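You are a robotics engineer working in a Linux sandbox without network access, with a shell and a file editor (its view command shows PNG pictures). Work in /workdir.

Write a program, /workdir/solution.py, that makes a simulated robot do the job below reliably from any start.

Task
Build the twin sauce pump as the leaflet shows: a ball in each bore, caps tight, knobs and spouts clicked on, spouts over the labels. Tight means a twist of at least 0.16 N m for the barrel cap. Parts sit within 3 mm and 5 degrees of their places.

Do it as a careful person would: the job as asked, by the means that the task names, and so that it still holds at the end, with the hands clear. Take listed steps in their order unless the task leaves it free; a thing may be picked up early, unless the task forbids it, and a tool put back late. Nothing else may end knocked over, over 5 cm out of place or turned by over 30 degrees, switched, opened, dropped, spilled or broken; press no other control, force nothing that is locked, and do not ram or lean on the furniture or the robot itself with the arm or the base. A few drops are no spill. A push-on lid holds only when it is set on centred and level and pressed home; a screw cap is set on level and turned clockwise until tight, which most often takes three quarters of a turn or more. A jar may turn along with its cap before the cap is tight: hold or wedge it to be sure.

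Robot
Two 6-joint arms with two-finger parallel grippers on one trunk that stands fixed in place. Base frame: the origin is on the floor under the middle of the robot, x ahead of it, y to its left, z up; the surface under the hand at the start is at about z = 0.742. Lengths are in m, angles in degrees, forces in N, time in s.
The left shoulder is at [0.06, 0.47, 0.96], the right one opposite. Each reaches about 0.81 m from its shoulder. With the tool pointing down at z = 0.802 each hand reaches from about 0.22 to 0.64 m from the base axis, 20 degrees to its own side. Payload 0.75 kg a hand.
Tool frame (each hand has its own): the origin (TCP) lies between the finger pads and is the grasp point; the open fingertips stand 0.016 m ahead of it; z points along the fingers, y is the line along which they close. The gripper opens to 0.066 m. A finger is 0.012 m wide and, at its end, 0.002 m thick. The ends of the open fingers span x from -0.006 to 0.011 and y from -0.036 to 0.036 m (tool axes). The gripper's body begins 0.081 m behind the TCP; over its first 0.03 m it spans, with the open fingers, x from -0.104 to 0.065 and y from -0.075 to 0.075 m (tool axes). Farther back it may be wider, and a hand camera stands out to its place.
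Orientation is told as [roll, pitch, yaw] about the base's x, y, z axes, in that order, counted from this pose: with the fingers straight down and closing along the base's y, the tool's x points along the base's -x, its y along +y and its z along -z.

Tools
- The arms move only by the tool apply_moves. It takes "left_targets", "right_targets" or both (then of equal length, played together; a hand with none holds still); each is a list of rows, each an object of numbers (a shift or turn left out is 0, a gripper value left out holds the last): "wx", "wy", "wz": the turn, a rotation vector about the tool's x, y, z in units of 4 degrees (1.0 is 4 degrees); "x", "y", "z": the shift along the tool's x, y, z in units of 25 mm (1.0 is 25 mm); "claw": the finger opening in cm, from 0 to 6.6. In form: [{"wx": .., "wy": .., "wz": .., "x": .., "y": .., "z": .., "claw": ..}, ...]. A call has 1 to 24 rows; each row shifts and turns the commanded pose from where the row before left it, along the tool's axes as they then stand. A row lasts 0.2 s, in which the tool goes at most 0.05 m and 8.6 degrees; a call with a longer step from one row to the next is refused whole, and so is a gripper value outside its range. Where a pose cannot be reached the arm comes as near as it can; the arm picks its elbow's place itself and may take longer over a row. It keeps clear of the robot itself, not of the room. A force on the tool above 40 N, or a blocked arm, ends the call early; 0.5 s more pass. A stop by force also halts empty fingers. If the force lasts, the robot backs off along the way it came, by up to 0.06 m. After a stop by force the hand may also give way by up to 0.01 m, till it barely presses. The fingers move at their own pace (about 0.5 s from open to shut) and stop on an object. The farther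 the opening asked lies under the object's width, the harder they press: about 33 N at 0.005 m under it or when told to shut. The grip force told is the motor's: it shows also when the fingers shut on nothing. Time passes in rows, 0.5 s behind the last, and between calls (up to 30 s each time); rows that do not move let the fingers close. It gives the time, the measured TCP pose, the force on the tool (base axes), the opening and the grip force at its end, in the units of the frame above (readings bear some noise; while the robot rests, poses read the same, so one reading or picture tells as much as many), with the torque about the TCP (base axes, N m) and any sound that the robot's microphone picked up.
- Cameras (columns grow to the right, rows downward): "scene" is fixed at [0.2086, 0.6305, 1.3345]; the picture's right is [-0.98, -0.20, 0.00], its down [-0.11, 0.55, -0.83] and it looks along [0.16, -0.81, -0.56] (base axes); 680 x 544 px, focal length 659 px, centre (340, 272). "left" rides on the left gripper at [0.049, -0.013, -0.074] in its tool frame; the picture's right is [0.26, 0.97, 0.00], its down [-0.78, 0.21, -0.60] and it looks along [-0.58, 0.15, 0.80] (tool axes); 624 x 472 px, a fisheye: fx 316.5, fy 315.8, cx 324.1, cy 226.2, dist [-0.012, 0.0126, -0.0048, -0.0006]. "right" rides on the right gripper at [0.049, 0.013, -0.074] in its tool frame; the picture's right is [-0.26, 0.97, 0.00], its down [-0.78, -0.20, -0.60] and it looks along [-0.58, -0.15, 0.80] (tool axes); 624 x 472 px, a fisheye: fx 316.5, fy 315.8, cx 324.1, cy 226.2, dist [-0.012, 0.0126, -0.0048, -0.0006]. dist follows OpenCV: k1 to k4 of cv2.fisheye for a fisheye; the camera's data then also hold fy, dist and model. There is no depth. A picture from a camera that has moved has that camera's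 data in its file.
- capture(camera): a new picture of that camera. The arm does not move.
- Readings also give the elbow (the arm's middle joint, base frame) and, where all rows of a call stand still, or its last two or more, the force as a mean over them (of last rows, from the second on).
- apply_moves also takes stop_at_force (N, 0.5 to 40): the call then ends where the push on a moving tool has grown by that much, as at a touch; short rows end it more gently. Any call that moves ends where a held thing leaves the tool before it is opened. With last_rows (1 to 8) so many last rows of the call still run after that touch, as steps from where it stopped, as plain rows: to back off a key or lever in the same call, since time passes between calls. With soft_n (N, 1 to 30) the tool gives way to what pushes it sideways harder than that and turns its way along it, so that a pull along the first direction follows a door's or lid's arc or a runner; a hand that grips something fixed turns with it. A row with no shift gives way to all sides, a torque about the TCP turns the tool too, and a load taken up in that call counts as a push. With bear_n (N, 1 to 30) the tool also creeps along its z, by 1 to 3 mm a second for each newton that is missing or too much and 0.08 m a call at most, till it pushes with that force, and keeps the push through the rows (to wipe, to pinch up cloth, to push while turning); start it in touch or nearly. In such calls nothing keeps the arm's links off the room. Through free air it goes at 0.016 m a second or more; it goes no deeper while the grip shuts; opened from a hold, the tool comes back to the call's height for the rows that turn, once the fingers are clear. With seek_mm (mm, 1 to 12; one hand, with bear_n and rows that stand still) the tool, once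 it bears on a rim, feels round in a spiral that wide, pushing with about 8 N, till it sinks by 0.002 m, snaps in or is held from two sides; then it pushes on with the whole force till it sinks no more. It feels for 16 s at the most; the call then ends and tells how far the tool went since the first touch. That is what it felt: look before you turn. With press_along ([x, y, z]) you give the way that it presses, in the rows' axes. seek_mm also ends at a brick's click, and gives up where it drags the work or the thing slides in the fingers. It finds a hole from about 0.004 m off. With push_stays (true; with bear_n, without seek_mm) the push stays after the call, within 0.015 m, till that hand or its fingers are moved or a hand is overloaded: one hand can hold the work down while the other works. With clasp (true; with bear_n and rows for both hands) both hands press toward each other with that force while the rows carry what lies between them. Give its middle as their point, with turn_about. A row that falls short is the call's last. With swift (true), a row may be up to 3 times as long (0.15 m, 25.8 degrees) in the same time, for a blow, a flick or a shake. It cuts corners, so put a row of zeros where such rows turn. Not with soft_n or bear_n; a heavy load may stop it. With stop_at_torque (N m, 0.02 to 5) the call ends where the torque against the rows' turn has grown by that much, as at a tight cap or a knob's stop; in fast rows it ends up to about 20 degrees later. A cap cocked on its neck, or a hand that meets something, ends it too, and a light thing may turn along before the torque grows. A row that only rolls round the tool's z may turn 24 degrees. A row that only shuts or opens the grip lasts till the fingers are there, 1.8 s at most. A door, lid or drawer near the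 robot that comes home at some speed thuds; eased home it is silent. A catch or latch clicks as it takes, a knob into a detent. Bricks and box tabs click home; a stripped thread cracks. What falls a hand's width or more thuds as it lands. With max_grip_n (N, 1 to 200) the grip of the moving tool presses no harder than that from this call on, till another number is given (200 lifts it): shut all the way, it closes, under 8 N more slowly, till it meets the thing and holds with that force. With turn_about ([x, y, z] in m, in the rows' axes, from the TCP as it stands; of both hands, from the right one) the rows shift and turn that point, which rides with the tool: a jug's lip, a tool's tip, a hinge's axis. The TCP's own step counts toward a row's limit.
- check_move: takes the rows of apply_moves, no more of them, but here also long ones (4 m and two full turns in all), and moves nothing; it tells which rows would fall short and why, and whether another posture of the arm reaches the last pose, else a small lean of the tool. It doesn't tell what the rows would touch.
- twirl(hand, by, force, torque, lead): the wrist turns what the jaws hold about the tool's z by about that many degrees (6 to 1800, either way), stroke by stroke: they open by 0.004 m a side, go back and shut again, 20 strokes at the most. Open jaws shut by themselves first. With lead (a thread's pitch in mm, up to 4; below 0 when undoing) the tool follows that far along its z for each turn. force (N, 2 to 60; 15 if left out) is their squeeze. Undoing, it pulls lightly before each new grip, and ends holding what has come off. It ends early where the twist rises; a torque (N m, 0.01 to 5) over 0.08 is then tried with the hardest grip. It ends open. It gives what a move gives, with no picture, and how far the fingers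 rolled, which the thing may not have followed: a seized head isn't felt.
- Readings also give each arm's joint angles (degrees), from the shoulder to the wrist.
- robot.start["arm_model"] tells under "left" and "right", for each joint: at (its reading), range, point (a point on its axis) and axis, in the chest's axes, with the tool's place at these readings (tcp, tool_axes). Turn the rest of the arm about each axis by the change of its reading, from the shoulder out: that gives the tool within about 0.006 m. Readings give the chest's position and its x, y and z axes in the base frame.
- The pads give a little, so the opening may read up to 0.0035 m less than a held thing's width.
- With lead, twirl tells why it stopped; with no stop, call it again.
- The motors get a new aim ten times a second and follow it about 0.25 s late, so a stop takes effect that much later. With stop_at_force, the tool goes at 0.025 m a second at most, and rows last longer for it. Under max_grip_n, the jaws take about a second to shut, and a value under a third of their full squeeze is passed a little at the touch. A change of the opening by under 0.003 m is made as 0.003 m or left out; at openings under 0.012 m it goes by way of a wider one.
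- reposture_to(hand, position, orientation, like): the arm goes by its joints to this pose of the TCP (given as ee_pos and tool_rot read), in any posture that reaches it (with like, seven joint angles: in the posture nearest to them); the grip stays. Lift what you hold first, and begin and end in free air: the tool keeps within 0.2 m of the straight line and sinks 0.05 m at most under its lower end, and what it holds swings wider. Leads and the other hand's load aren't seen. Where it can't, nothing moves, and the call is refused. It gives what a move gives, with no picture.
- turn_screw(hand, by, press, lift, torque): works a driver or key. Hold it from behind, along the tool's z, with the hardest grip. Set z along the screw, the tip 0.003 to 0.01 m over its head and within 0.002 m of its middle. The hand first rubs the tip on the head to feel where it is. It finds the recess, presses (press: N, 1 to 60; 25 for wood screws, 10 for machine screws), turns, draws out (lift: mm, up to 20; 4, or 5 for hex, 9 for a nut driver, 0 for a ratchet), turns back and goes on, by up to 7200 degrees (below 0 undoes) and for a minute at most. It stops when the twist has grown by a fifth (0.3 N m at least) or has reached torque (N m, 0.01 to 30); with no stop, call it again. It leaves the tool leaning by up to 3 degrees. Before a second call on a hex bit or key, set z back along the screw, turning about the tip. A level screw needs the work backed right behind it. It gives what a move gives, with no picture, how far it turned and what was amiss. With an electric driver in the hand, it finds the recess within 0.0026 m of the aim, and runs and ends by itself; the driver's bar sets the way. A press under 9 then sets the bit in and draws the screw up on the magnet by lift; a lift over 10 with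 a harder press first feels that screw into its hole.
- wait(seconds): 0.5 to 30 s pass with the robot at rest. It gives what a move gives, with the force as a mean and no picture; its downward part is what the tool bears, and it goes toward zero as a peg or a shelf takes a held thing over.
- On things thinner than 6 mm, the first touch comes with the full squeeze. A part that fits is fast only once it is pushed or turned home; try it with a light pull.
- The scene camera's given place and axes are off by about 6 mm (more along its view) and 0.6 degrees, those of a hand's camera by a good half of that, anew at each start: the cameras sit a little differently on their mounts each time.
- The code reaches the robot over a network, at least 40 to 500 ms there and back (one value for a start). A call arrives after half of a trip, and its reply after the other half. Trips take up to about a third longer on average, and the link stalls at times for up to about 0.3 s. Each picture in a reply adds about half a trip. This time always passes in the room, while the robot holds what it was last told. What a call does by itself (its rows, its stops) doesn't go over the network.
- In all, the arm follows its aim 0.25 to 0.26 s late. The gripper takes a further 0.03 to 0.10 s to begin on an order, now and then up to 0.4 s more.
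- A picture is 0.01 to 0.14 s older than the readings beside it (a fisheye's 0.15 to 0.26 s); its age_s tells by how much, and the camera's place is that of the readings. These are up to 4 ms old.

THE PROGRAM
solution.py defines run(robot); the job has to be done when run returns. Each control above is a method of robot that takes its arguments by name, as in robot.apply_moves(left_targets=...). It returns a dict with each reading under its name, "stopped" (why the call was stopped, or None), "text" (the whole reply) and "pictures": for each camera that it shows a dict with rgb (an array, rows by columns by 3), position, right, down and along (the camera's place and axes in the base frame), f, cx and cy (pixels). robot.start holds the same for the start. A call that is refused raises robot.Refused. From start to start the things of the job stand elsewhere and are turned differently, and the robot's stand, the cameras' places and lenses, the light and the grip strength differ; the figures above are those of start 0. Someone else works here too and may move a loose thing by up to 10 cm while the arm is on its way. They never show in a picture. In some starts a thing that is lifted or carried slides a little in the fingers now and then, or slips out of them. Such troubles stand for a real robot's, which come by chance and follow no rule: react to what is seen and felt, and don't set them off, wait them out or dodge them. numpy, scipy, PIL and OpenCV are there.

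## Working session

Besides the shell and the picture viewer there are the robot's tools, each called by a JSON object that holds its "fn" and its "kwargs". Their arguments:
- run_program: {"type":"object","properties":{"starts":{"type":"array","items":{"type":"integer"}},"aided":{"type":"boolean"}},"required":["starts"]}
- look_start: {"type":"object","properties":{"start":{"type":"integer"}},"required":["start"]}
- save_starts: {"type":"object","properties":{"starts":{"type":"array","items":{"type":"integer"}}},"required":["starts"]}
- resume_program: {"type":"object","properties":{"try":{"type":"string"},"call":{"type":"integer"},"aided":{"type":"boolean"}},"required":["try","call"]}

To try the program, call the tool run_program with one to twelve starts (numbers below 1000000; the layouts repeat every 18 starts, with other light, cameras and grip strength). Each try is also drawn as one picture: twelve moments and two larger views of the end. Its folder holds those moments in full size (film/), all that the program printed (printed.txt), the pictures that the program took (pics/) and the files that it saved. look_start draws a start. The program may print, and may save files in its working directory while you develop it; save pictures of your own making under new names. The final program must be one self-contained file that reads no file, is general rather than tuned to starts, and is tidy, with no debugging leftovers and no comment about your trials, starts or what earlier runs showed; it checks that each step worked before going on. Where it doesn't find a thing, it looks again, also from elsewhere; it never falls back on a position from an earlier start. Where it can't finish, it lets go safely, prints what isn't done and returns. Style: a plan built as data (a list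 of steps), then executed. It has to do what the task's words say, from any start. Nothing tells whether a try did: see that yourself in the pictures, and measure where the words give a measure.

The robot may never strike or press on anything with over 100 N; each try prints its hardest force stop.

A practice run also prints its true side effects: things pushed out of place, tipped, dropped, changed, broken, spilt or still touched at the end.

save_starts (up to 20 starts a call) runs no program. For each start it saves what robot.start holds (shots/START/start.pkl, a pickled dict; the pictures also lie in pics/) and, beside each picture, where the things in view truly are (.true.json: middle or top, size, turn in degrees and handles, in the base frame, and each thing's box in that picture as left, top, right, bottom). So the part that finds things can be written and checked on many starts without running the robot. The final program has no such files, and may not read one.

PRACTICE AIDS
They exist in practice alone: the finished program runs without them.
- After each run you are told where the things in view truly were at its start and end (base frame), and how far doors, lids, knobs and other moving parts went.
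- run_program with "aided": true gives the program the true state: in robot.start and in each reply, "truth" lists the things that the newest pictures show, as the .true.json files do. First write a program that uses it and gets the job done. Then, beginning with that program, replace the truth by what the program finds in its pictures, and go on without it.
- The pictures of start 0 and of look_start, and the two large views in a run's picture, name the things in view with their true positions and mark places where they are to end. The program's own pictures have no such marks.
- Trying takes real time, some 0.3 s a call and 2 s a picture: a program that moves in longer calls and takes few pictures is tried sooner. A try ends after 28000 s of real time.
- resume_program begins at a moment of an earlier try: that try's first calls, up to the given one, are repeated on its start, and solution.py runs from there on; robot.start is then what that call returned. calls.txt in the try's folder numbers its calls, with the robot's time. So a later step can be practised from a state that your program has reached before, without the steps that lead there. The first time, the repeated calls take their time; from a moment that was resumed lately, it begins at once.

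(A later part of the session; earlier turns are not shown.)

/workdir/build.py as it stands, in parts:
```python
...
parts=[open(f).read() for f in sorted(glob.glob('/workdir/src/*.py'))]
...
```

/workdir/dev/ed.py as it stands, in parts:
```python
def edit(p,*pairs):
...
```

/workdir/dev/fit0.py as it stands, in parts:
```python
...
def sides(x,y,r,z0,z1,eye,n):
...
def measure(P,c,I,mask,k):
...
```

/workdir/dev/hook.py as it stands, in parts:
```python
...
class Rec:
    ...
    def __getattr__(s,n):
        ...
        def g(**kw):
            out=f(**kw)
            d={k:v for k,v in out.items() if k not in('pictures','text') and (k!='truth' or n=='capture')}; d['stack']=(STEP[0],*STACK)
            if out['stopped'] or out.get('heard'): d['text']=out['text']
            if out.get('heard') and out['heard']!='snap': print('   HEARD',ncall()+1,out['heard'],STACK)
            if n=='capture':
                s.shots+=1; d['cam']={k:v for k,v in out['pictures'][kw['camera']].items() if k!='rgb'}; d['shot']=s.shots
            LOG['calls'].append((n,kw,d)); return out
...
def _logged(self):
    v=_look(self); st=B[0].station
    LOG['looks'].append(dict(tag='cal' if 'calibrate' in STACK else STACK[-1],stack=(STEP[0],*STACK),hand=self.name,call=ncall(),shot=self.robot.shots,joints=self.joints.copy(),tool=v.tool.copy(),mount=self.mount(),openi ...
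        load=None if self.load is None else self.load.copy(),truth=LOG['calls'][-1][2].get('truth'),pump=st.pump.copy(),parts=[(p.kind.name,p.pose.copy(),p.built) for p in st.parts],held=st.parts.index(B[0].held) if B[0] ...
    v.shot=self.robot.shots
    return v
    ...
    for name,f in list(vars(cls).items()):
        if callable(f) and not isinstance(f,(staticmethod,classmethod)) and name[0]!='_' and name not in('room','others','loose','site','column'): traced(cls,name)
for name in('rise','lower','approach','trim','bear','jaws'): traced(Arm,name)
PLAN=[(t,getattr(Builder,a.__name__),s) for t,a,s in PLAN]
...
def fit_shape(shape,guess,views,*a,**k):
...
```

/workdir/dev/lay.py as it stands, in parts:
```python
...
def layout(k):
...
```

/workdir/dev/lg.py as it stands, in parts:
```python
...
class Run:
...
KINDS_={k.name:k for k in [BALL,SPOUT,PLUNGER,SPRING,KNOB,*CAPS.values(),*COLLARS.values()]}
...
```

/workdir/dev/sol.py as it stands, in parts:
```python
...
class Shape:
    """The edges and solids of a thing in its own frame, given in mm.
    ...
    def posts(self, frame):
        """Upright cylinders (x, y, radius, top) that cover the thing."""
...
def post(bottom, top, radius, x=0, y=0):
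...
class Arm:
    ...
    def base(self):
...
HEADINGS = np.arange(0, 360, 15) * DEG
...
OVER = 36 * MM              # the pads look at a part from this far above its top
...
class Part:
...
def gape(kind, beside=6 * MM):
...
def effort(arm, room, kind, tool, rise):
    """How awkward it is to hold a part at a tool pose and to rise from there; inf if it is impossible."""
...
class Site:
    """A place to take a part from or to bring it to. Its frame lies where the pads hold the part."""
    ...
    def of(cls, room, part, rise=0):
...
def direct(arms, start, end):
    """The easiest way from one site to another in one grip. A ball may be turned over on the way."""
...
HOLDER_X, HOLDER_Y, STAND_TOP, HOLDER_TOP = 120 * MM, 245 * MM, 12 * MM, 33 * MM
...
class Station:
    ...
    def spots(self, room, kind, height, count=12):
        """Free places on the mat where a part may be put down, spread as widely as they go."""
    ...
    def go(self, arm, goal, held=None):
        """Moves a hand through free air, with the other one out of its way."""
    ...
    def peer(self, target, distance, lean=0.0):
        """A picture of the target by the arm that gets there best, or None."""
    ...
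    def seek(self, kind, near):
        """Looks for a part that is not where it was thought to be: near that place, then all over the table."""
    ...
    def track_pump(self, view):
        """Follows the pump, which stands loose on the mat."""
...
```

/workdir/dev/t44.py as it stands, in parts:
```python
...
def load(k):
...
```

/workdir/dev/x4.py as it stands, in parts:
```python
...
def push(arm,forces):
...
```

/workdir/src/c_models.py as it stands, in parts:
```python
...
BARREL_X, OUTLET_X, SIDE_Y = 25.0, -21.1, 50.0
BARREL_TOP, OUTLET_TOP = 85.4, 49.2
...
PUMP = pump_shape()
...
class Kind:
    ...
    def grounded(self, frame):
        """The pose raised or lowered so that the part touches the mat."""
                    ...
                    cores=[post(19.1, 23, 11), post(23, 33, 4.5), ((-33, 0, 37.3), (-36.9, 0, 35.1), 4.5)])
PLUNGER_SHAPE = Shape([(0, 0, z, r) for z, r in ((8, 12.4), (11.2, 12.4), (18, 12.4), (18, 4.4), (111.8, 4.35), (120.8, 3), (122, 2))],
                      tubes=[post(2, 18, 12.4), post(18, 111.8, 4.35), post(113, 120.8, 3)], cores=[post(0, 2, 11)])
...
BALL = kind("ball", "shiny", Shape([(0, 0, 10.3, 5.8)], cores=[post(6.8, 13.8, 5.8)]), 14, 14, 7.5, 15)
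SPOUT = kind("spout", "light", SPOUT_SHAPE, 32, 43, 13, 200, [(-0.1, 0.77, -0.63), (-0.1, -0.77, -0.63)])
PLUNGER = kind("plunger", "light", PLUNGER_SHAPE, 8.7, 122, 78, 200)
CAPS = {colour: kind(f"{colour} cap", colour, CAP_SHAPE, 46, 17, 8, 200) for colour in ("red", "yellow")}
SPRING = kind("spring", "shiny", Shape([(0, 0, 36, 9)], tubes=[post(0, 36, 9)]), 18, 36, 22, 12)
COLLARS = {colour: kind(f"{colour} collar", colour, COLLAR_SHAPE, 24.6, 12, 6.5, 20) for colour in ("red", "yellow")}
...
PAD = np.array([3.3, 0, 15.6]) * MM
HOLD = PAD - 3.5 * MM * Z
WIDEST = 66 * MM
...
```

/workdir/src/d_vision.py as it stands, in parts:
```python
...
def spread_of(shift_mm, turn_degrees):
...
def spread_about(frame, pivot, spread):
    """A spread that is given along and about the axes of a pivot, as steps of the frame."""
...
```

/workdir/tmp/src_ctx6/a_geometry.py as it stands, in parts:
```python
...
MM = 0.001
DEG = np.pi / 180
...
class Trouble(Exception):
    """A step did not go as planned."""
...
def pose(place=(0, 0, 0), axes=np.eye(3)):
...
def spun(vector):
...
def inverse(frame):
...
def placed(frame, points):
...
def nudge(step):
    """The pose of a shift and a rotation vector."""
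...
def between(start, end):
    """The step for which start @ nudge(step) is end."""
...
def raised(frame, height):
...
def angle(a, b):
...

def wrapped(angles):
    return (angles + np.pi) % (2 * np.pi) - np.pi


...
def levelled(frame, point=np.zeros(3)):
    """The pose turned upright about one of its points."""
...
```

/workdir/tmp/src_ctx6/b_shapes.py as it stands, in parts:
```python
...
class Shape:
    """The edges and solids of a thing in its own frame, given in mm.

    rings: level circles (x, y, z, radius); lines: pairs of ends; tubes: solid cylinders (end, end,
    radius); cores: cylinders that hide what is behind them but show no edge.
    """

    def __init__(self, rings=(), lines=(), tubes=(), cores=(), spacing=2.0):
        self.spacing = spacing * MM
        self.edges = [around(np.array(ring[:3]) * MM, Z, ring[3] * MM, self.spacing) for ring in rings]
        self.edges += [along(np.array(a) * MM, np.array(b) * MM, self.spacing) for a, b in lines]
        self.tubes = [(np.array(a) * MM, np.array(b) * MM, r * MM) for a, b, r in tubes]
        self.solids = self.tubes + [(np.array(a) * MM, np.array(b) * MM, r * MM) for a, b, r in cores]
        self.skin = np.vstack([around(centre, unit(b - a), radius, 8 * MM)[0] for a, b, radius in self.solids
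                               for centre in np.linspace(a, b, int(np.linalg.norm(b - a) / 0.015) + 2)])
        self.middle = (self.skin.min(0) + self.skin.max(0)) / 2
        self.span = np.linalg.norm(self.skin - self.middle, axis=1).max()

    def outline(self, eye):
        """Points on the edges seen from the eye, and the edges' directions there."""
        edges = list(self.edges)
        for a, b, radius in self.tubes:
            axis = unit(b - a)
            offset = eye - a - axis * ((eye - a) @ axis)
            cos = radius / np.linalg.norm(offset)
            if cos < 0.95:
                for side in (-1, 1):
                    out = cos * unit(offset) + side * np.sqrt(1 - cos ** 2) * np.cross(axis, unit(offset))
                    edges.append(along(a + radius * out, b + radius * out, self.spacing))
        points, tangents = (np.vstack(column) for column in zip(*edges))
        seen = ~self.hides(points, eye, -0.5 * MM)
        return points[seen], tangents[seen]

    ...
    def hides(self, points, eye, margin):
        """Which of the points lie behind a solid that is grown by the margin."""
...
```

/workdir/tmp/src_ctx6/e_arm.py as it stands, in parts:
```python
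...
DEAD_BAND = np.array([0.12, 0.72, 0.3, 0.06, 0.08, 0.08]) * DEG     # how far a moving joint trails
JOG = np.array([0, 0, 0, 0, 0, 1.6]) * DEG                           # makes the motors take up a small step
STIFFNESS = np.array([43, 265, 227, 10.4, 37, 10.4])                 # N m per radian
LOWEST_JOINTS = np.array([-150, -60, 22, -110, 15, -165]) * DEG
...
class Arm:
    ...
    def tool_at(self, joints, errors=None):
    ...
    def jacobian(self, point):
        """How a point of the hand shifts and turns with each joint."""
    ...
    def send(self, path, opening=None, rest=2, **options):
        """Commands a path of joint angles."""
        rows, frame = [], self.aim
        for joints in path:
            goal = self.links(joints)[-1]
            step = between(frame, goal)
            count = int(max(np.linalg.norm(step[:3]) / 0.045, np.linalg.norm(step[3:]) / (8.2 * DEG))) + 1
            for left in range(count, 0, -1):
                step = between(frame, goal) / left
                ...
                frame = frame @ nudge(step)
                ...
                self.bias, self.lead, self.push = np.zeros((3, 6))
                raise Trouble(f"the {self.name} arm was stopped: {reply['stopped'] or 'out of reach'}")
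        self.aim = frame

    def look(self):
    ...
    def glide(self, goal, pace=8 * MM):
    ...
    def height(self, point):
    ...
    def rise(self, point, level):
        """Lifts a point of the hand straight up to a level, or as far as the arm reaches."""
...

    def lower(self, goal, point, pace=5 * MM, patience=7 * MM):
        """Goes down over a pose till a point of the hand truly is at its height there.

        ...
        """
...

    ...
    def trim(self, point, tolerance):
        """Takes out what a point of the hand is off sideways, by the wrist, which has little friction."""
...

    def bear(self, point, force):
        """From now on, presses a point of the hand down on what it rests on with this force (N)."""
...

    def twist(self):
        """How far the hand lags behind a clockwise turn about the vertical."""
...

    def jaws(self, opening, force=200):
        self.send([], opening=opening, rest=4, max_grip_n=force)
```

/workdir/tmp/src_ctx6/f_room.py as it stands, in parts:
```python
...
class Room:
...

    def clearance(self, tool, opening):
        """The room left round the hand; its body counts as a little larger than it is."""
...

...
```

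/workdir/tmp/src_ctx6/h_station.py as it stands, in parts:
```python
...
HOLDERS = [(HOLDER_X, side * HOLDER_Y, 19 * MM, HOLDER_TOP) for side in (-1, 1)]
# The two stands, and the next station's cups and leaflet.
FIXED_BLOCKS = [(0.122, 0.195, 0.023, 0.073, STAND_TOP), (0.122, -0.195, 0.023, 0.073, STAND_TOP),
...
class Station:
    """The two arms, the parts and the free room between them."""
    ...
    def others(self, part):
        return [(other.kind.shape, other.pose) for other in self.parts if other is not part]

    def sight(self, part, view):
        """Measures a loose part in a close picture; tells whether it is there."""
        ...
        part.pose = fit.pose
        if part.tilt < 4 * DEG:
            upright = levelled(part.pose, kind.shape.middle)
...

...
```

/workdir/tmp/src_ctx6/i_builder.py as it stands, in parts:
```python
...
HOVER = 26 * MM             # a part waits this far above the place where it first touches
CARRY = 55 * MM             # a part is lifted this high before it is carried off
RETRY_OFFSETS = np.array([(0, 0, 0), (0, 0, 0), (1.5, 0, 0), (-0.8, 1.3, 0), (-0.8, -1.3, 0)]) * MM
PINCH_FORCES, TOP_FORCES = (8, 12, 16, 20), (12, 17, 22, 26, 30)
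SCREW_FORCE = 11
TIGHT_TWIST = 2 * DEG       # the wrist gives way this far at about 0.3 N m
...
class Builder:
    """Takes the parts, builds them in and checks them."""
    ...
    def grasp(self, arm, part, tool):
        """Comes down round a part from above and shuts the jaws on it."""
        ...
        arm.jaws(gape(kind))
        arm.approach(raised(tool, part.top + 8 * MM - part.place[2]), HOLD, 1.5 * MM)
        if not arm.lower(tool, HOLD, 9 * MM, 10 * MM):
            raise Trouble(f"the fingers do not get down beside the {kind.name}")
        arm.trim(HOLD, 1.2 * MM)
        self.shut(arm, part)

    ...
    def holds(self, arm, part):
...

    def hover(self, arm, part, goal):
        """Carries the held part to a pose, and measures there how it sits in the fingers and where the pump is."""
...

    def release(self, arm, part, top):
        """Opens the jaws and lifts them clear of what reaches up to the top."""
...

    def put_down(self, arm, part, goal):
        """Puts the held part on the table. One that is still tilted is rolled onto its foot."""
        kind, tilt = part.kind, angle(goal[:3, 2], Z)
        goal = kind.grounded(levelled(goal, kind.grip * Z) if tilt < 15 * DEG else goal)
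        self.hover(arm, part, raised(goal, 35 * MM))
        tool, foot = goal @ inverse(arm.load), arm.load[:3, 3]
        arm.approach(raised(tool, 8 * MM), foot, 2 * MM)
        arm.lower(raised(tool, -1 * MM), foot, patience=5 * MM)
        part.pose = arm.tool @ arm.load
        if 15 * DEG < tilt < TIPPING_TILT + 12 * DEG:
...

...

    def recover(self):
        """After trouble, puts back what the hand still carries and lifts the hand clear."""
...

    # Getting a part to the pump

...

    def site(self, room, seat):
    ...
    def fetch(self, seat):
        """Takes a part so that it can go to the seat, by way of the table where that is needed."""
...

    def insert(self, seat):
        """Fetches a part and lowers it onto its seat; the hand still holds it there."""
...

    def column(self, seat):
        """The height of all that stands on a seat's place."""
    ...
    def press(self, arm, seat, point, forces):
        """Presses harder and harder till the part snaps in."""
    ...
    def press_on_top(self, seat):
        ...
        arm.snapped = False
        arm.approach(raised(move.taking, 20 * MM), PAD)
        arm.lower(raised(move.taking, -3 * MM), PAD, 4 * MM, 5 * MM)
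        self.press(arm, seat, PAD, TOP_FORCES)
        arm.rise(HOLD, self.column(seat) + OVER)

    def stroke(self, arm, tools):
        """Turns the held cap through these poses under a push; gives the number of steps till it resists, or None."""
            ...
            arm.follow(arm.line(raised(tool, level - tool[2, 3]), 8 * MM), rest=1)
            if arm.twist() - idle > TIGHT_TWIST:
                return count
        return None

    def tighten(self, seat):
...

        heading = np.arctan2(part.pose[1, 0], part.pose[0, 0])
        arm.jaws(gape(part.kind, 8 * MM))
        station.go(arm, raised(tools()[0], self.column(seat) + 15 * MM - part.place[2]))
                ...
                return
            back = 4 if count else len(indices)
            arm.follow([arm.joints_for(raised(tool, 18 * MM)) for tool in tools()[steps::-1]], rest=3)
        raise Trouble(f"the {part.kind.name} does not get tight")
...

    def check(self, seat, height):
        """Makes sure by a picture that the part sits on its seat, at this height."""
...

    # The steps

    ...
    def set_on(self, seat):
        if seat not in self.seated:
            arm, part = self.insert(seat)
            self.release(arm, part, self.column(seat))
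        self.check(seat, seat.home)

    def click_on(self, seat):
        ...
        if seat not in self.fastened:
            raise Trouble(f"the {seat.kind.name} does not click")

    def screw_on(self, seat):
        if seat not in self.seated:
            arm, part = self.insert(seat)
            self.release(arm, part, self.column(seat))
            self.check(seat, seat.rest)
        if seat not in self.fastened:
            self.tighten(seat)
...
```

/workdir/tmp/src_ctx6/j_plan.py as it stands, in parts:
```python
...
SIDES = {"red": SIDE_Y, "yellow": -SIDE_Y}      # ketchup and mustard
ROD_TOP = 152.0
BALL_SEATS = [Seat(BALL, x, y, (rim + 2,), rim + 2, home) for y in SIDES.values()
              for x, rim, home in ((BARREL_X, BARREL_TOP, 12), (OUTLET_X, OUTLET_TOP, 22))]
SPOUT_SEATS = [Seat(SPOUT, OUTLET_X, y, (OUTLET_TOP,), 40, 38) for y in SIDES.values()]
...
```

View /workdir/tmp/a.png

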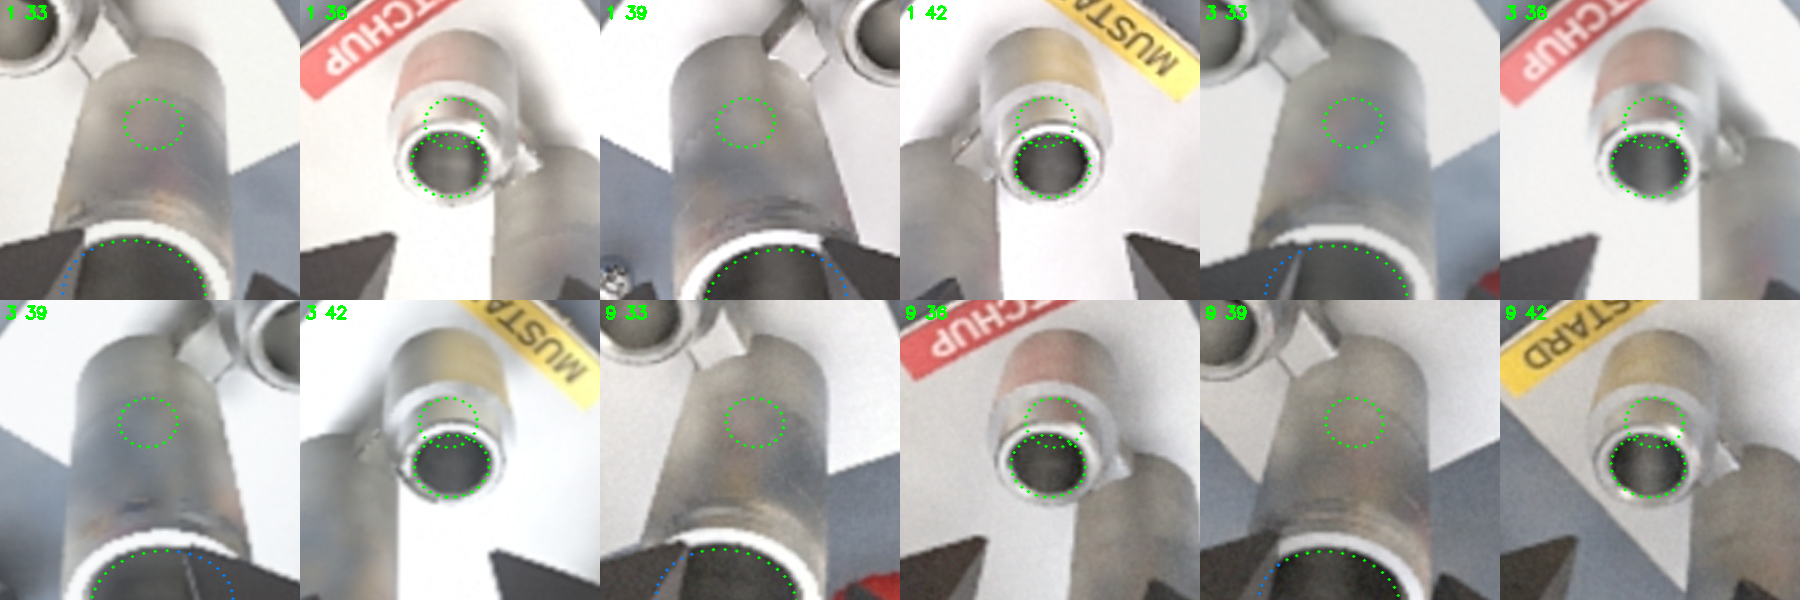

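```bash
cd /workdir/dev && python3 - <<'E'
from ed import *
edit('src/e_arm.py','''JOG = np.array([0, 0, 0, 0, 0, 1.6]) * DEG                           # makes the motors take up a small step
''','',
'''                raise Trouble(f"the {self.name} arm was stopped: {reply['stopped'] or 'out of reach'}")
        self.aim = frame
''','''                if len(path) or reply["stopped"]:
                    raise Trouble(f"the {self.name} arm was stopped: {reply['stopped'] or 'out of reach'}")
                return
        self.aim = frame
''')
between('src/e_arm.py','    def lower(self','    def bear(self','''    def steer(self, goal, point):
        """Has the wrist, which has little friction, take out what a point of the hand is off sideways."""
        weights, here = np.r_[1, 1, 0, [0.02] * 3], placed(self.tool, point)
        miss = np.r_[placed(goal, point) - here, Rotation.from_matrix(goal[:3, :3] @ self.tool[:3, :3].T).as_rotvec()]
        self.bias[3:] += 0.7 * np.linalg.lstsq(self.jacobian(here)[:, 3:] * weights[:, None], miss * weights, rcond=None)[0]

    def lower(self, goal, point, pace, patience, play=0.0, steered=True):
        """Goes down over a pose till a point of the hand truly is at its height there.

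        Tells whether it got there. It gives up where the hand falls behind by more than its patience;
        till the hand first moves, the play of the joints is allowed for too.
        """
        level = placed(goal, point)[2]
        above, owed, sinking = placed(self.tool_at(self.wish), point)[2] - level, -play, not play
        while self.height(point) > level + 0.8 * MM:
            before = self.height(point)
            step = min(pace, before - level + 0.3 * MM + abs(owed) / 3, (before - level) / 2 + 2 * MM)
            if steered and sinking:
                self.steer(goal, point)
            above -= step
            self.glide(raised(goal, above))
            behind = step - 2 * (before - self.height(point))
            sinking = behind < 0
            owed = max(0, owed + behind) if sinking else owed + behind
            if owed > patience:
                self.glide(raised(goal, above + owed))
                return False
        return True

    def approach(self, goal, point, pace=15 * MM):
        """Comes down to a pose through free air."""
        self.glide(raised(goal, placed(self.tool_at(self.wish), point)[2] - placed(goal, point)[2]))
        if not self.lower(goal, point, pace, 6 * MM, play=12 * MM):
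            raise Trouble(f"something is in the {self.name} hand's way")

''')
edit('src/e_arm.py','''    def jaws(self''','''    def swivel(self, point, by):
        """Turns the hand about the vertical through one of its points."""
        start = self.tool_at(self.wish)
        self.glide(pose(placed(start, point)) @ spun(by * Z) @ pose(-placed(start, point)) @ start)

    def jaws(self''')
edit('src/a_geometry.py','''def wrapped(''','''def yaw(frame):
    return np.arctan2(frame[1, 0], frame[0, 0])


def wrapped(''')
edit('src/j_plan.py','''(rim + 2,), rim + 2, home) for y in SIDES.values()
              for x, rim, home in ((BARREL_X, BARREL_TOP, 12), (OUTLET_X, OUTLET_TOP, 22))]''',
'''(rim + 2,), rim + 2, 12) for y in SIDES.values()
              for x, rim in ((BARREL_X, BARREL_TOP), (OUTLET_X, OUTLET_TOP))]''')

P='src/i_builder.py'
edit(P,'''RETRY_OFFSETS = np.array([(0, 0, 0), (0, 0, 0), (1.5, 0, 0), (-0.8, 1.3, 0), (-0.8, -1.3, 0)]) * MM
''','''RETRY_OFFSETS = np.array([(0, 0, 0), (0, 0, 0), (0, 0.8, 0), (0, -0.8, 0), (0.8, 0, 0), (-0.8, 0, 0)]) * MM
# How a part may have slid or hinged in the fingers, along and about the tool's axes.
SLIPS = [np.zeros(6)] + [sign * spread_of(*slip) for sign in (-1, 1) for slip in
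                         (((5, 0, 0), 0), ((0, 0, 5), 0), ((0, 0, 12), 0), (0, (0, 8, 0)), (0, (0, 18, 0)))]
SPOUT_TURNS = np.array([0, 7, -7, 14, -14, 21, -21, 30, -30]) * DEG
''',
'''        arm.approach(raised(tool, part.top + 8 * MM - part.place[2]), HOLD, 1.5 * MM)
        if not arm.lower(tool, HOLD, 9 * MM, 10 * MM):
            raise Trouble(f"the fingers do not get down beside the {kind.name}")
        arm.trim(HOLD, 1.2 * MM)
''','''        arm.approach(raised(tool, part.top + 8 * MM - part.place[2]), HOLD, 10 * MM)
        if not arm.lower(tool, HOLD, 9 * MM, 7 * MM) and arm.height(HOLD) > placed(tool, HOLD)[2] + 2.5 * MM:
            raise Trouble(f"the fingers do not get down beside the {kind.name}")
''')
between(P,'    def hover(self','    def release(self','''    def measure(self, arm, part):
        """Finds in a picture how the held part sits in the fingers, and where the pump is."""
        kind, station, view = part.kind, self.station, arm.look()
        if not self.holds(arm, part):
            raise Trouble(f"the {kind.name} has slipped")
        if kind is not BALL:
            frame, hold = arm.tool @ arm.load, arm.tool @ pose(HOLD)

            def fitted(guess, spread, reaches):
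                return fit_shape(kind.shape, guess, [view], spread_about(guess, hold, spread), reaches, [(PUMP, station.pump)])

            guesses = [hold @ nudge(slip) @ inverse(hold) @ frame for slip in SLIPS]
            guesses += [frame @ spun(by * Z) for by in SPOUT_TURNS[1:] if kind is SPOUT]
            kept = fitted(frame, spread_of((1.2, 0.3, 0.8), (0.5, 1.5, 1.5)), (5, 4, 3, 2, 2))
            slid = max((fitted(guess, spread_of((2.5, 0.4, 2.5), (0.7, 5, 4)), (10, 8, 6, 4, 3, 2, 2)) for guess in guesses),
                       key=lambda fit: fit.match)
            fit = slid if slid.match > kept.match + 0.1 else kept
            if fit.match < 0.4:
                raise Trouble(f"the {kind.name} sits askew in the fingers")
            arm.load = inverse(arm.tool) @ fit.pose
        lay, part.pose = part.pose, arm.tool @ arm.load
        station.track_pump(view)
        part.pose = lay

    def hover(self, arm, part, goal):
        """Carries the held part to a pose and measures it there."""
        self.station.go(arm, goal @ inverse(arm.load), part)
        self.measure(arm, part)

''')
edit(P,'''        arm.approach(raised(tool, 8 * MM), foot, 2 * MM)
        arm.lower(raised(tool, -1 * MM), foot, patience=5 * MM)
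''','''        arm.approach(raised(tool, 8 * MM), foot)
        arm.lower(raised(tool, -1 * MM), foot, 5 * MM, 4 * MM, steered=False)
''')
between(P,'    def recover(self','    # Getting a part to the pump','''    def set_aside(self, arm, part):
        """Puts the held part back where it was, or else upright on a free spot."""
        kind, room = part.kind, self.station.room(part)
        places = [part.pose[:3, 3] * [1, 1, 0]] + [spot.frame[:3, 3] for spot in self.station.spots(room, kind, 0)]
        if kind is PLUNGER and part.pose[2, 3] > STAND_TOP / 2:
            places[0] = part.pose[:3, 3]
        goals = [part.pose] + [pose(place) @ spun(heading * Z) for place in places for heading in HEADINGS]
        costs = [effort(arm, room, kind, goal @ inverse(arm.load), 35 * MM) + 5 * np.linalg.norm((goal - part.pose)[:3, 3])
                 for goal in goals]
        if min(costs) == np.inf:
            raise Trouble(f"there is no place to put the {kind.name}")
        self.put_down(arm, part, goals[np.argmin(costs)])

    def recover(self):
        """After trouble, lifts the hand clear; puts back what it still holds, and looks for what it has lost."""
        station, arm, part = self.station, self.station.working, self.held
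        if arm is None:
            return
        if arm.push.any():
            arm.bear(HOLD, 0)
        if part and arm.opening > part.kind.width / 2:
            foot = arm.load[:3, 3]
            below = station.room(part).summit(placed(arm.tool, foot), part.kind.width / 2)
            arm.rise(foot, max(arm.height(foot), below + HOVER))
            self.set_aside(arm, part)
            return
        self.held = arm.load = None
        arm.jaws(min(arm.opening + 12 * MM, WIDEST))
        place = placed(arm.tool, HOLD)
        arm.rise(HOLD, max(place[2], station.room().summit(place, 30 * MM) + OVER))
        if part:
            station.parts.remove(part)
            station.seek(part.kind, place)

''')
edit('src/f_room.py','''    def clearance(self''','''    def summit(self, place, reach):
        """The height of the highest post within reach of a place."""
        near = np.hypot(*(self.posts[:, :2] - place[:2]).T) < self.posts[:, 2] + reach
        return self.posts[near, 3].max(initial=0)

    def clearance(self''')
between(P,'    def insert(self','    def column(self','''    def slide_on(self, arm, part, seat, on_pump):
        """Lowers the held part from above its seat; tells whether it has gone on."""
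        foot, arm.snapped = arm.load[:3, 3], False

        def tool(height):
            return raised(self.station.pump @ on_pump, (max(height, seat.rest) - seat.rest) * MM) @ inverse(arm.load)

        arm.approach(tool(seat.entries[0] + 3), foot, 5 * MM)
        if all(arm.lower(tool(entry + 3), foot, 12 * MM, 6 * MM) and arm.lower(tool(entry - 4), foot, 3.5 * MM, 4 * MM)
               for entry in seat.entries):
            arm.lower(tool(seat.rest), foot, 12 * MM, 5 * MM, steered=False)
        if part.kind is BALL or arm.height(foot) > (seat.rest + 4) * MM:
            return self.holds(arm, part) and arm.height(foot) < (seat.rest + 4) * MM
        self.measure(arm, part)
        frame = arm.tool @ arm.load
        return frame[2, 3] < (seat.rest + 4.5) * MM and angle(frame[:3, 2], Z) < 8 * DEG

    def insert(self, seat):
        """Fetches a part and lowers it onto its seat; the hand still holds it there."""
        station = self.station
        arm, part, on_pump = self.fetch(seat)
        for offset in RETRY_OFFSETS:
            self.hover(arm, part, raised(station.pump @ on_pump, (seat.entries[0] - seat.rest) * MM + HOVER))
            if effort(arm, station.room(part), part.kind, station.pump @ on_pump @ inverse(arm.load), 0) == np.inf:
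                break
            if self.slide_on(arm, part, seat, pose(offset) @ on_pump):
                part.pose, part.built = station.pump @ on_pump, True
                self.seated[seat], self.held = part, None
                return arm, part
            arm.rise(arm.load[:3, 3], seat.entries[0] * MM + HOVER)
        raise Trouble(f"the {seat.kind.name} does not go on")

''')
edit(P,'''        arm.approach(raised(move.taking, 20 * MM), PAD)
        arm.lower(raised(move.taking, -3 * MM), PAD, 4 * MM, 5 * MM)
''','''        arm.approach(raised(move.taking, 6 * MM), PAD, 10 * MM)
        arm.lower(raised(move.taking, -3 * MM), PAD, 4 * MM, 4 * MM, steered=False)
''',
'(12, 17, 22, 26, 30)','(12, 17, 21, 24, 27)',
'''            if arm.twist() - idle > TIGHT_TWIST:
                return count
''','''            if arm.twist() - idle > TIGHT_TWIST:
                arm.swivel(HOLD, arm.twist() - idle)
                return count
''',
'''        heading = np.arctan2(part.pose[1, 0], part.pose[0, 0])
''','''        heading = yaw(part.pose)
''',
'''            back = 4 if count else len(indices)
''','')
edit(P,'''    def stroke(self''','''    def aim_spout(self, seat):
        """Turns a spout that is on its outlet till it points over its label."""
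        station, part = self.station, self.seated[seat]
        move = direct(self.arms, Site.of(station.room(part), part), self.site(station.room(part), seat))
        if move.cost == np.inf:
            raise Trouble("no hand can turn the spout")
        arm = move.arm
        arm.jaws(gape(SPOUT))
        station.go(arm, raised(move.taking, part.top + OVER - part.place[2]))
        self.grasp(arm, part, move.taking)
        self.square(arm, part)
        self.release(arm, part, self.column(seat))

    def square(self, arm, part):
        """Turns the held spout on its outlet till it is square with the pump."""
        for _ in range(4):
            skew = yaw(inverse(self.station.pump) @ arm.tool @ arm.load)
            if abs(skew) < 1.5 * DEG:
                return
            arm.swivel(arm.load[:3, 3], -skew)
            self.measure(arm, part)

    def stroke(self''')
between(P,'    def check(self','    # The steps','''    def inspect(self, seat, height):
        """Pictures of a seat: first from where the hand is, then from other sides."""
        station, place = self.station, placed(self.station.pump @ seat.pose(height), seat.kind.shape.middle)
        if seat.kind is not BALL and station.working:
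            yield station.working.look()
        for lean in (-16, -8) if seat.kind is BALL else (10, 30):
            view = station.peer(place, 0.2, lean * DEG)
            if view:
                yield view

    def check(self, seat, height):
        """Makes sure by a picture that the part sits on its seat, at this height."""
        station, part = self.station, self.seated[seat]
        for view in self.inspect(seat, height):
            station.track_pump(view)
            part.pose = guess = station.pump @ seat.pose(height)
            if part.kind is BALL:
                return
            others = station.others(part) + [(PUMP, station.pump)]
            fit = max((fit_shape(part.kind.shape, guess @ spun(by * Z), [view], spread_of((1, 1, 2), (1, 1, 4)), (8, 6, 4, 3, 2, 2), others)
                       for by in (SPOUT_TURNS if part.kind is SPOUT else [0])), key=lambda fit: fit.match)
            if fit.match > 0.45 and fit.count > 20:
                if part.kind is SPOUT:
                    part.pose = guess @ spun(yaw(inverse(guess) @ fit.pose) * Z)
                return
        print("CHECK FAILED", seat.kind.name)

''')
edit(P,'''            arm, part = self.insert(seat)
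            self.press(arm''','''            arm, part = self.insert(seat)
            if part.kind is SPOUT:
                self.square(arm, part)
            self.press(arm''',
'''            raise Trouble(f"the {seat.kind.name} does not click")
''','''            raise Trouble(f"the {seat.kind.name} does not click")
        for _ in range(3):
            if abs(yaw(inverse(self.station.pump) @ self.seated[seat].pose)) < 3 * DEG:
                return
            self.aim_spout(seat)
            self.check(seat, seat.home)
        raise Trouble("the spout does not turn over its label")
''',
'''        goal = kind.grounded(levelled(goal, kind.grip * Z) if tilt < 15 * DEG else goal)
''','''        floor = goal[2, 3] if kind is PLUNGER and tilt < 15 * DEG else 0
        goal = raised(kind.grounded(levelled(goal, kind.grip * Z) if tilt < 15 * DEG else goal), floor)
''')
edit('dev/hook.py',"('rise','lower','approach','trim','bear','jaws')","('rise','lower','approach','swivel','bear','jaws')",
"if out['stopped'] or out.get('heard'): d['text']","if out['stopped'] or out.get('heard') or 'out of reach' in out['text']: d['text']",
"'cal' if 'calibrate' in STACK else STACK[-1]","'cal' if 'calibrate' in STACK else STACK[-2] if STACK[-1]=='measure' else STACK[-1]",
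"'site','column')","'site','column','inspect')")
E
grep -n "def put_down" -A16 ../src/i_builder.py
```

```text
115:    def put_down(self, arm, part, goal):
116-        """Puts the held part on the table. One that is still tilted is rolled onto its foot."""
117-        kind, tilt = part.kind, angle(goal[:3, 2], Z)
118-        floor = goal[2, 3] if kind is PLUNGER and tilt < 15 * DEG else 0
119-        goal = raised(kind.grounded(levelled(goal, kind.grip * Z) if tilt < 15 * DEG else goal), floor)
120-        self.hover(arm, part, raised(goal, 35 * MM))
121-        tool, foot = goal @ inverse(arm.load), arm.load[:3, 3]
122-        arm.approach(raised(tool, 8 * MM), foot)
123-        arm.lower(raised(tool, -1 * MM), foot, 5 * MM, 4 * MM, steered=False)
124-        part.pose = arm.tool @ arm.load
125-        if 15 * DEG < tilt < TIPPING_TILT + 12 * DEG:
126-            self.roll_up(arm, part)
127-        part.pose = kind.grounded(part.pose)
128-        self.release(arm, part, part.top)
129-
130-    def roll_up(self, arm, part):
131-        """Loosens the grip till the part hinges in it, and leads it over its rim onto its foot."""
```

```bash
cd /workdir/dev && python3 - <<'E'
from ed import *
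P='src/i_builder.py'
edit(P,'''        floor = goal[2, 3] if kind is PLUNGER and tilt < 15 * DEG else 0
        goal = raised(kind.grounded(levelled(goal, kind.grip * Z) if tilt < 15 * DEG else goal), floor)
''','''        goal = kind.grounded(levelled(goal, kind.grip * Z) if tilt < 15 * DEG else goal)
''',
'''        places = [part.pose[:3, 3] * [1, 1, 0]] + [spot.frame[:3, 3] for spot in self.station.spots(room, kind, 0)]
        if kind is PLUNGER and part.pose[2, 3] > STAND_TOP / 2:
            places[0] = part.pose[:3, 3]
        goals = [part.pose] + [pose(place) @ spun(heading * Z) for place in places for heading in HEADINGS]
''','''        goals = [spot.frame @ spun(heading * Z) for spot in self.station.spots(room, kind, 0) for heading in HEADINGS]
        goals += [part.pose] if kind is not PLUNGER else []
''',
'reaches, [(PUMP, station.pump)])','reaches, station.others(part))',
'''            others = station.others(part) + [(PUMP, station.pump)]
''','''            others = station.others(part)
''')
edit('src/h_station.py','''# The two stands, and''','''HOLDER_SHAPE = Shape(cores=[post(12, 28, 19, x / MM, y / MM) for x, y, _, _ in HOLDERS])
# The two stands, and''',
'''        return [(other.kind.shape, other.pose) for other in self.parts if other is not part]
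''','''        """The shapes that may hide a part, or the pump if no part is named."""
        fixed = [(HOLDER_SHAPE, pose())] + ([(PUMP, self.pump)] if part else [])
        return fixed + [(other.kind.shape, other.pose) for other in self.parts if other is not part]
''')
E
cd .. && python3 build.py hook.py && cd dev && cat > t56.py <<'E'
# in-hand measure with synthetic slips
from lg import *
import sys
rng=np.random.default_rng(0); ST={}
class A: pass
for n in ('029_start1','029_start3','029_start9'):
    R=Run(n+'/'); O,_=lay.layout(int(n.split('start')[1])%18)
    for l in R.looks:
        if l['tag']!='hover' or l['held'] is None: continue
        kind=KINDS_[l['parts'][l['held']][0]]
        if kind is BALL: continue
        v=R.view(l); nm=kind.name.split()[-1]
        b=Builder.__new__(Builder); st=b.station=Station.__new__(Station); st.pump=l['pump']; st.parts=[Part(KINDS_[a],p,q) for a,p,q in l['parts']]; st.track_pump=lambda v:None
        part=st.parts[l['held']]; arm=A(); arm.tool=l['tool']; arm.look=lambda:v; arm.opening=l['opening']; arm.load=l['load']
        T=[t for t in l['truth'] if t['name'].split()[-1]==nm]; t=min(T,key=lambda t:np.linalg.norm(np.array(t['centre'])-O-(arm.tool@arm.load)[:3,3]))
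        t0=time.time()
        try: b.measure(arm,part)
        except Trouble as e: print(n,l['shot'],e); continue
        dt=time.time()-t0; base=arm.load.copy(); P=arm.tool@base; out=[]
        for k in range(4):
            s=np.array([rng.uniform(-4,4)*MM,0,rng.uniform(-5,5)*MM,0,rng.uniform(-14,14)*DEG*(k%2),0])
            arm.load=pose(HOLD)@nudge(s)@pose(-HOLD)@base@spun(rng.uniform(-15,15)*DEG*Z*(kind is SPOUT))
            try: b.measure(arm,part); d=between(base,arm.load); out.append('%.1f/%.0f'%(np.linalg.norm(d[:3])/MM,np.linalg.norm(d[3:5 if kind is not SPOUT else 6])/DEG))
            except Trouble: out.append('ask')
        print(n[-1],l['shot'],nm,'err',(placed(P,kind.shape.middle)-np.array(t['centre'])+O)/MM,'tilt %.0f/%d'%(angle(P[:3,2],Z)/DEG,t['tilt']),'yaw %.0f/%.0f'%(yaw(P)/DEG,t['yaw']+90) if kind is SPOUT else '',out,'%.1fs'%dt)
E
python3 t56.py
```

```text
1 44 spout err [ 0.9 -0.5  0.1] tilt 54/54 yaw 64/73 ['0.3/15', '0.0/7', '0.1/45', '0.1/4'] 0.6s
1 47 spout err [ 1.  -0.4 -0.3] tilt 0/0 yaw -0/0 ['0.3/0', '0.2/0', '0.2/0', '0.2/0'] 0.5s
1 50 spout err [-0.3 -0.1  0.7] tilt 129/129 yaw -94/79 ['0.3/6', '0.0/4', '0.1/5', '0.0/4'] 0.6s
1 52 spout err [ 1.   0.9 -0.6] tilt 54/54 yaw 139/148 ['1.0/8', '0.3/4', '0.1/1', '0.3/5'] 0.6s
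1 55 spout err [ 0.3 -0.2 -0.4] tilt 1/1 yaw -9/-9 ['0.1/0', '0.0/0', '0.1/0', '0.1/0'] 0.5s
1 58 plunger err [-0.1  0.5 -0.1] tilt 2/2  ['1.1/1', '0.2/0', '0.9/1', '0.8/1'] 0.4s
1 61 plunger err [ 0.3 -0.5 -0.7] tilt 2/2  ['0.3/0', '1.7/1', '0.3/0', '0.4/0'] 0.4s
1 62 plunger err [-0.1 -0.8  0.7] tilt 1/2  ['3.5/1', '0.5/0', '0.9/1', '2.7/2'] 0.4s
1 63 plunger err [-0.6 -1.3  0.5] tilt 3/4  ['0.8/1', '0.7/1', '0.8/1', '0.7/1'] 0.4s
1 64 plunger err [-0.3 -0.9  0. ] tilt 2/3  ['0.7/1', '5.0/2', '0.8/1', '3.0/6'] 0.4s
1 67 cap err [ 1.1 -0.2 -0.3] tilt 2/1  ['0.1/0', '0.1/0', '0.2/0', '0.2/0'] 0.3s
1 75 cap err [ 0.7  0.7 -0.9] tilt 1/1  ['0.2/0', '0.0/0', '0.3/0', '0.1/0'] 0.3s
1 83 spring err [ 2.2 -1.1 -3.2] tilt 2/4  ['4.4/9', '5.9/10', '0.9/1', '4.6/10'] 0.3s
1 86 spring err [ 2.   1.1 -2.4] tilt 1/0  ['8.9/3', '15.6/8', '2.2/1', '1.6/12'] 0.2s
1 89 collar err [-0.1 -0.   0.4] tilt 3/3  ['0.1/0', '2.6/16', '0.5/0', '2.4/14'] 0.3s
1 92 collar err [0.1 0.2 0.2] tilt 3/1  ['0.1/1', '0.1/2', '0.3/1', '0.2/1'] 0.3s
1 95 knob err [ 0.3  0.4 -0.8] tilt 1/1  ['0.6/0', '0.6/1', '0.0/0', '0.0/0'] 0.3s
1 98 knob err [-0.3  0.6 -0.1] tilt 2/2  ['0.2/0', '0.2/0', '0.2/0', '0.1/0'] 0.3s
3 45 spout err [-0.5 -1.1 -0.5] tilt 54/54 yaw -10/-3 ['0.2/1', '0.3/2', '0.4/3', '0.5/6'] 0.6s
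3 48 spout err [ 0.3  0.4 -0.3] tilt 1/1 yaw 0/0 ['0.2/0', '0.2/1', '0.2/0', '0.1/0'] 0.5s
3 49 spout err [ 0.   0.2 -0.7] tilt 15/16 yaw 1/0 ['0.3/1', '0.1/0', '0.2/0', '0.2/0'] 0.5s
3 50 spout err [ 0.1  0.2 -0.9] tilt 0/1 yaw 0/0 ['0.1/0', '0.1/0', '0.5/0', '0.0/0'] 0.5s
9 44 spout err [-0.4 -0.7 -0.3] tilt 129/129 yaw -65/108 ['0.2/6', '0.0/8', '0.0/7', '0.1/9'] 0.5s
9 46 spout err [ 0.6 -0.6 -0. ] tilt 52/53 yaw 65/68 ['0.1/3', '0.5/7', '0.3/3', '0.7/10'] 0.6s
9 49 spout err [-0.  -0.2 -0.9] tilt 1/1 yaw 0/0 ['0.2/1', '0.3/0', '0.3/0', '0.1/1'] 0.5s
9 52 spout err [ 0.9 -0.2 -0.2] tilt 56/57 yaw 65/81 ['0.1/1', '0.3/4', '0.1/1', '0.2/4'] 0.5s
9 55 spout err [-0.  -0.5 -0.5] tilt 1/1 yaw -0/0 ['0.5/0', '0.1/0', '0.2/1', '0.2/1'] 0.5s
9 56 spout err [ 0.1  0.3 -0.6] tilt 14/15 yaw 2/1 ['0.3/0', '0.3/0', '0.1/0', '0.2/0'] 0.5s
9 59 plunger err [-0.8  0.7 -2. ] tilt 2/1  ['2.8/1', '3.3/2', '2.7/1', '3.8/1'] 0.4s
9 60 plunger err [-0.8  0.5  2.1] tilt 1/2  ['1.5/1', '8.1/4', '2.5/1', '0.6/0'] 0.4s
9 61 plunger err [-1.3  1.2  0.9] tilt 2/3  ['0.9/0', '2.0/1', '1.3/1', '3.0/2'] 0.4s
9 62 plunger err [ -2.5   1.7 -37.5] tilt 2/1  ['5.3/0', 'ask', '0.9/2', 'ask'] 0.4s
9 65 plunger err [-0.2 -0.  -0.5] tilt 1/1  ['0.4/0', '2.3/0', '0.4/1', '0.4/1'] 0.4s
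9 66 plunger err [-0.1 -0.1 -1.1] tilt 1/2  ['1.0/2', '0.2/0', '0.2/0', '0.2/0'] 0.4s
9 69 cap err [ 0.2  0.4 -0.3] tilt 1/1  ['0.5/0', '0.2/0', '0.0/0', '0.5/1'] 0.3s
```

```bash
cd /workdir/dev && python3 s2.py 029_start1 12 13 | cut -c1-220; python3 v3.py 300 28 029_start1:82 029_start1:83 029_start1:84 029_start1:85 029_start1:86 029_start1:87 029_start1:82:0 029_start1:83:0 029_start1:84:0 029_start1:85:0 029_start1:86:0 029_start1:87:0
```

```text
82 c835 l 12 take spring m0.83 n64 at [-16.1 144.1  -0.7] tilt 5.7 d(3.3,5.7) err [ 1.2 -0.3 -0.8] true tilt 0
83 c850 l 12 hover spring m0.76/0.77 n26 at [ 26.3  53.  183.8] tilt 4.2 d(2.2,3.9) err [ 2.2 -1.3 -2.3] true tilt 4 | pump m0.90 n205 [-0.7  1.7 -0. ] y0.5
84 c873 l 12 check pump m0.86 n185 [-1.   1.9  0. ] y0.5 | spring m0.71 n58 at [24.  53.2 91. ] tilt 0.7 d(1.2,0.7) err [ 1.9 -0.   0. ] true tilt 0
85 c877 r 13 take spring m0.67/0.59 n64 at [159.9 -67.4  -1. ] tilt 1.5 d(3.3,1.5) err [ 1.6  1.3 -1. ] true tilt 0
86 c890 r 13 hover spring m0.63/0.61 n35 at [ 24.  -47.2 172.1] tilt 0.6 d(1.0,0.7) err [ 2.1  1.  -1.9] true tilt 0 | pump m0.89 n83 [-1.2  2.1  0. ] y0.4
87 c914 r 13 check pump m0.90 n96 [-1.1  1.8  0.1] y0.5 | spring m0.79 n57 at [ 23.9 -47.6  90.6] tilt 0.3 d(0.7,0.3) err [ 0.9  0.5 -0.4] true tilt 0
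```

View /workdir/tmp/a.png

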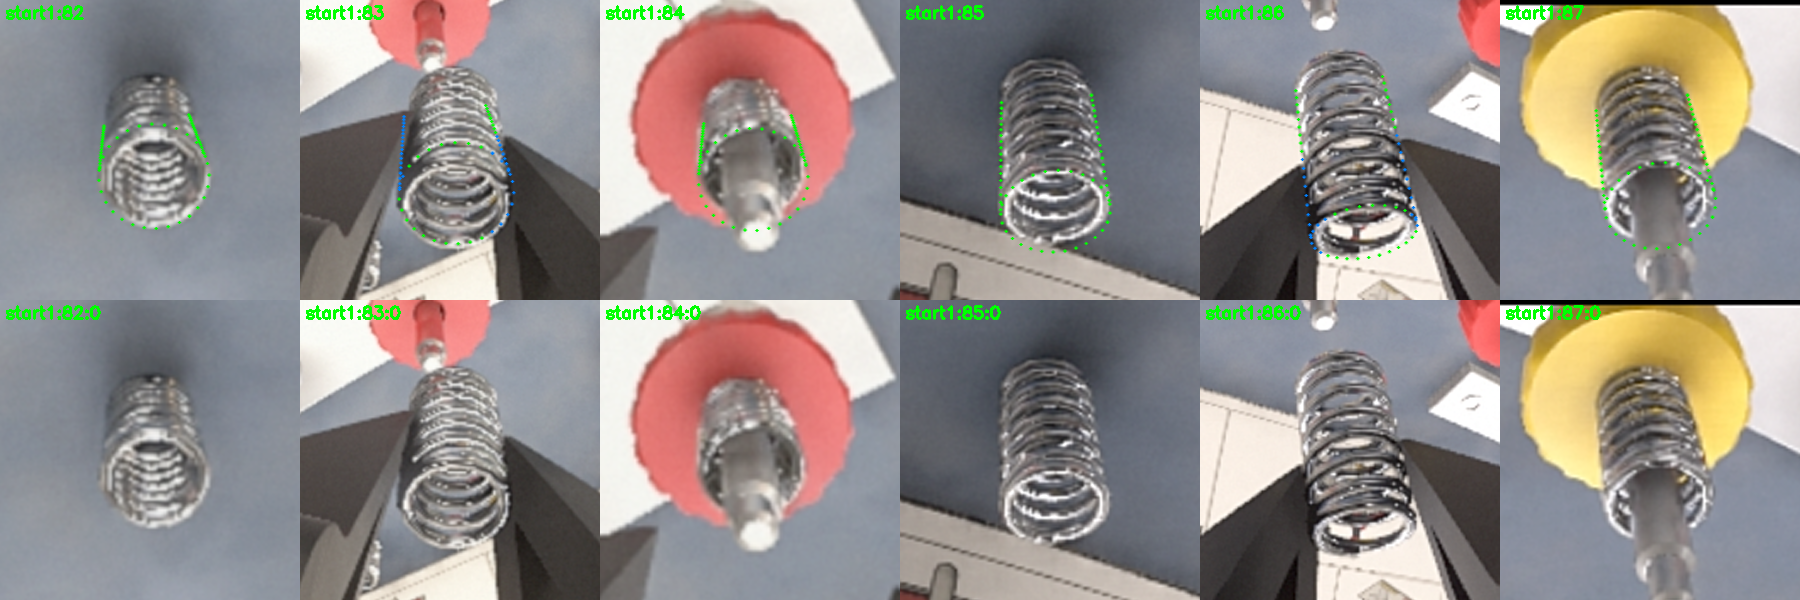

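```bash
cd /workdir/dev && python3 - <<'E'
from ed import *
edit('src/b_shapes.py','''    radius); cores: cylinders that hide what is behind them but show no edge.
''','''    radius); cores: cylinders that hide what is behind them but show no edge. Of a ragged thing
    only the silhouette counts.
''','''cores=(), spacing=2.0):
        self.spacing = spacing * MM
''','''cores=(), spacing=2.0, ragged=False):
        self.spacing, self.ragged = spacing * MM, ragged
''','''        seen = ~self.hides(points, eye, -0.5 * MM)
''','''        seen = ~self.hides(2 * points - eye if self.ragged else points, eye, -0.5 * MM)
''')
edit('src/c_models.py','''SPRING = kind("spring", "shiny", Shape([(0, 0, 36, 9)], tubes=[post(0, 36, 9)]), 18, 36, 22, 12)''',
'''SPRING = kind("spring", "shiny", SPRING_SHAPE, 18, 36, 22, 12)''',
'''PLUNGER_SHAPE =''','''SPRING_SHAPE = Shape([(0, 0, 0.5, 8.8), (0, 0, 35.3, 8.8)], tubes=[post(0.5, 35.3, 8.8)], spacing=1.5, ragged=True)
PLUNGER_SHAPE =''')
edit('src/h_station.py','if part.tilt < 4 * DEG:','if part.tilt < 9 * DEG:')
edit('src/i_builder.py','''            guesses += [frame @ spun(by * Z) for by in SPOUT_TURNS[1:] if kind is SPOUT]
''','''            guesses += [frame @ spun(by * Z) for by in SPOUT_TURNS[1:] if kind is SPOUT]
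            guesses += [frame @ pose(by * MM * Z) for by in (20, 30, 40) if kind is PLUNGER]
''')
E
cd .. && python3 build.py hook.py && cd dev && python3 t56.py | grep -E "spring|9 62" ; cat > t57.py <<'E'
# take sights against truth
from lg import *
import sys
for n in sys.argv[2:]:
    R=Run(n+'/'); O,_=lay.layout(int(n.split('start')[1])%18)
    for l in R.looks:
        if l['tag']!='take': continue
        v=R.view(l); st=Station.__new__(Station); st.pump=l['pump']; st.parts=[Part(KINDS_[a],p.copy(),q) for a,p,q in l['parts']]
        part=min([p for p in st.parts if not p.built],key=lambda p:np.linalg.norm((p.place-placed(l['tool'],HOLD))[:2]))
        nm=part.kind.name.split()[-1]
        if nm not in sys.argv[1]: continue
        t=min([t for t in l['truth'] if t['name'].split()[-1]==nm],key=lambda t:np.linalg.norm(np.array(t['centre'])-O-part.middle))
        e0=(part.middle-np.array(t['centre'])+O)/MM; ok=st.sight(part,v)
        print(n,l['shot'],nm,ok,'before',e0,'after',(part.middle-np.array(t['centre'])+O)/MM,'tilt %.1f'%(part.tilt/DEG))
E
python3 t57.py spring,plunger 029_start1 029_start9
```

```text
1 83 spring err [ 1.4 -0.8 -1.4] tilt 1/4  ['2.5/4', '3.3/8', '2.4/4', '1.9/4'] 0.3s
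1 86 spring err [ 2.1  1.7 -2.8] tilt 9/0  ['3.1/2', '10.2/13', '3.7/2', '3.3/13'] 0.3s
9 62 plunger err [-0.7  1.3  1.7] tilt 1/1  ['0.0/0', '2.8/3', '1.5/0', '0.1/0'] 0.5s
029_start1 57 plunger True before [ 0.   0.  -0.6] after [ 0.2 -0.4 -1.1] tilt 0.0
029_start1 60 plunger True before [ 0.   0.  -0.6] after [-0.3  0.1 -0.6] tilt 0.1
029_start1 82 spring True before [-1.  -0.5 -0.1] after [ 0.4 -0.2 -0.7] tilt 0.0
029_start1 85 spring True before [-0.5  0.5 -0.1] after [ 0.7  0.8 -1.7] tilt 0.0
029_start9 58 plunger True before [ 0.   0.  -0.6] after [ 0.6 -0.7 -0.9] tilt 0.1
029_start9 64 plunger True before [ 0.   0.  -0.6] after [-1.2 -0.3  0.2] tilt 0.0
```

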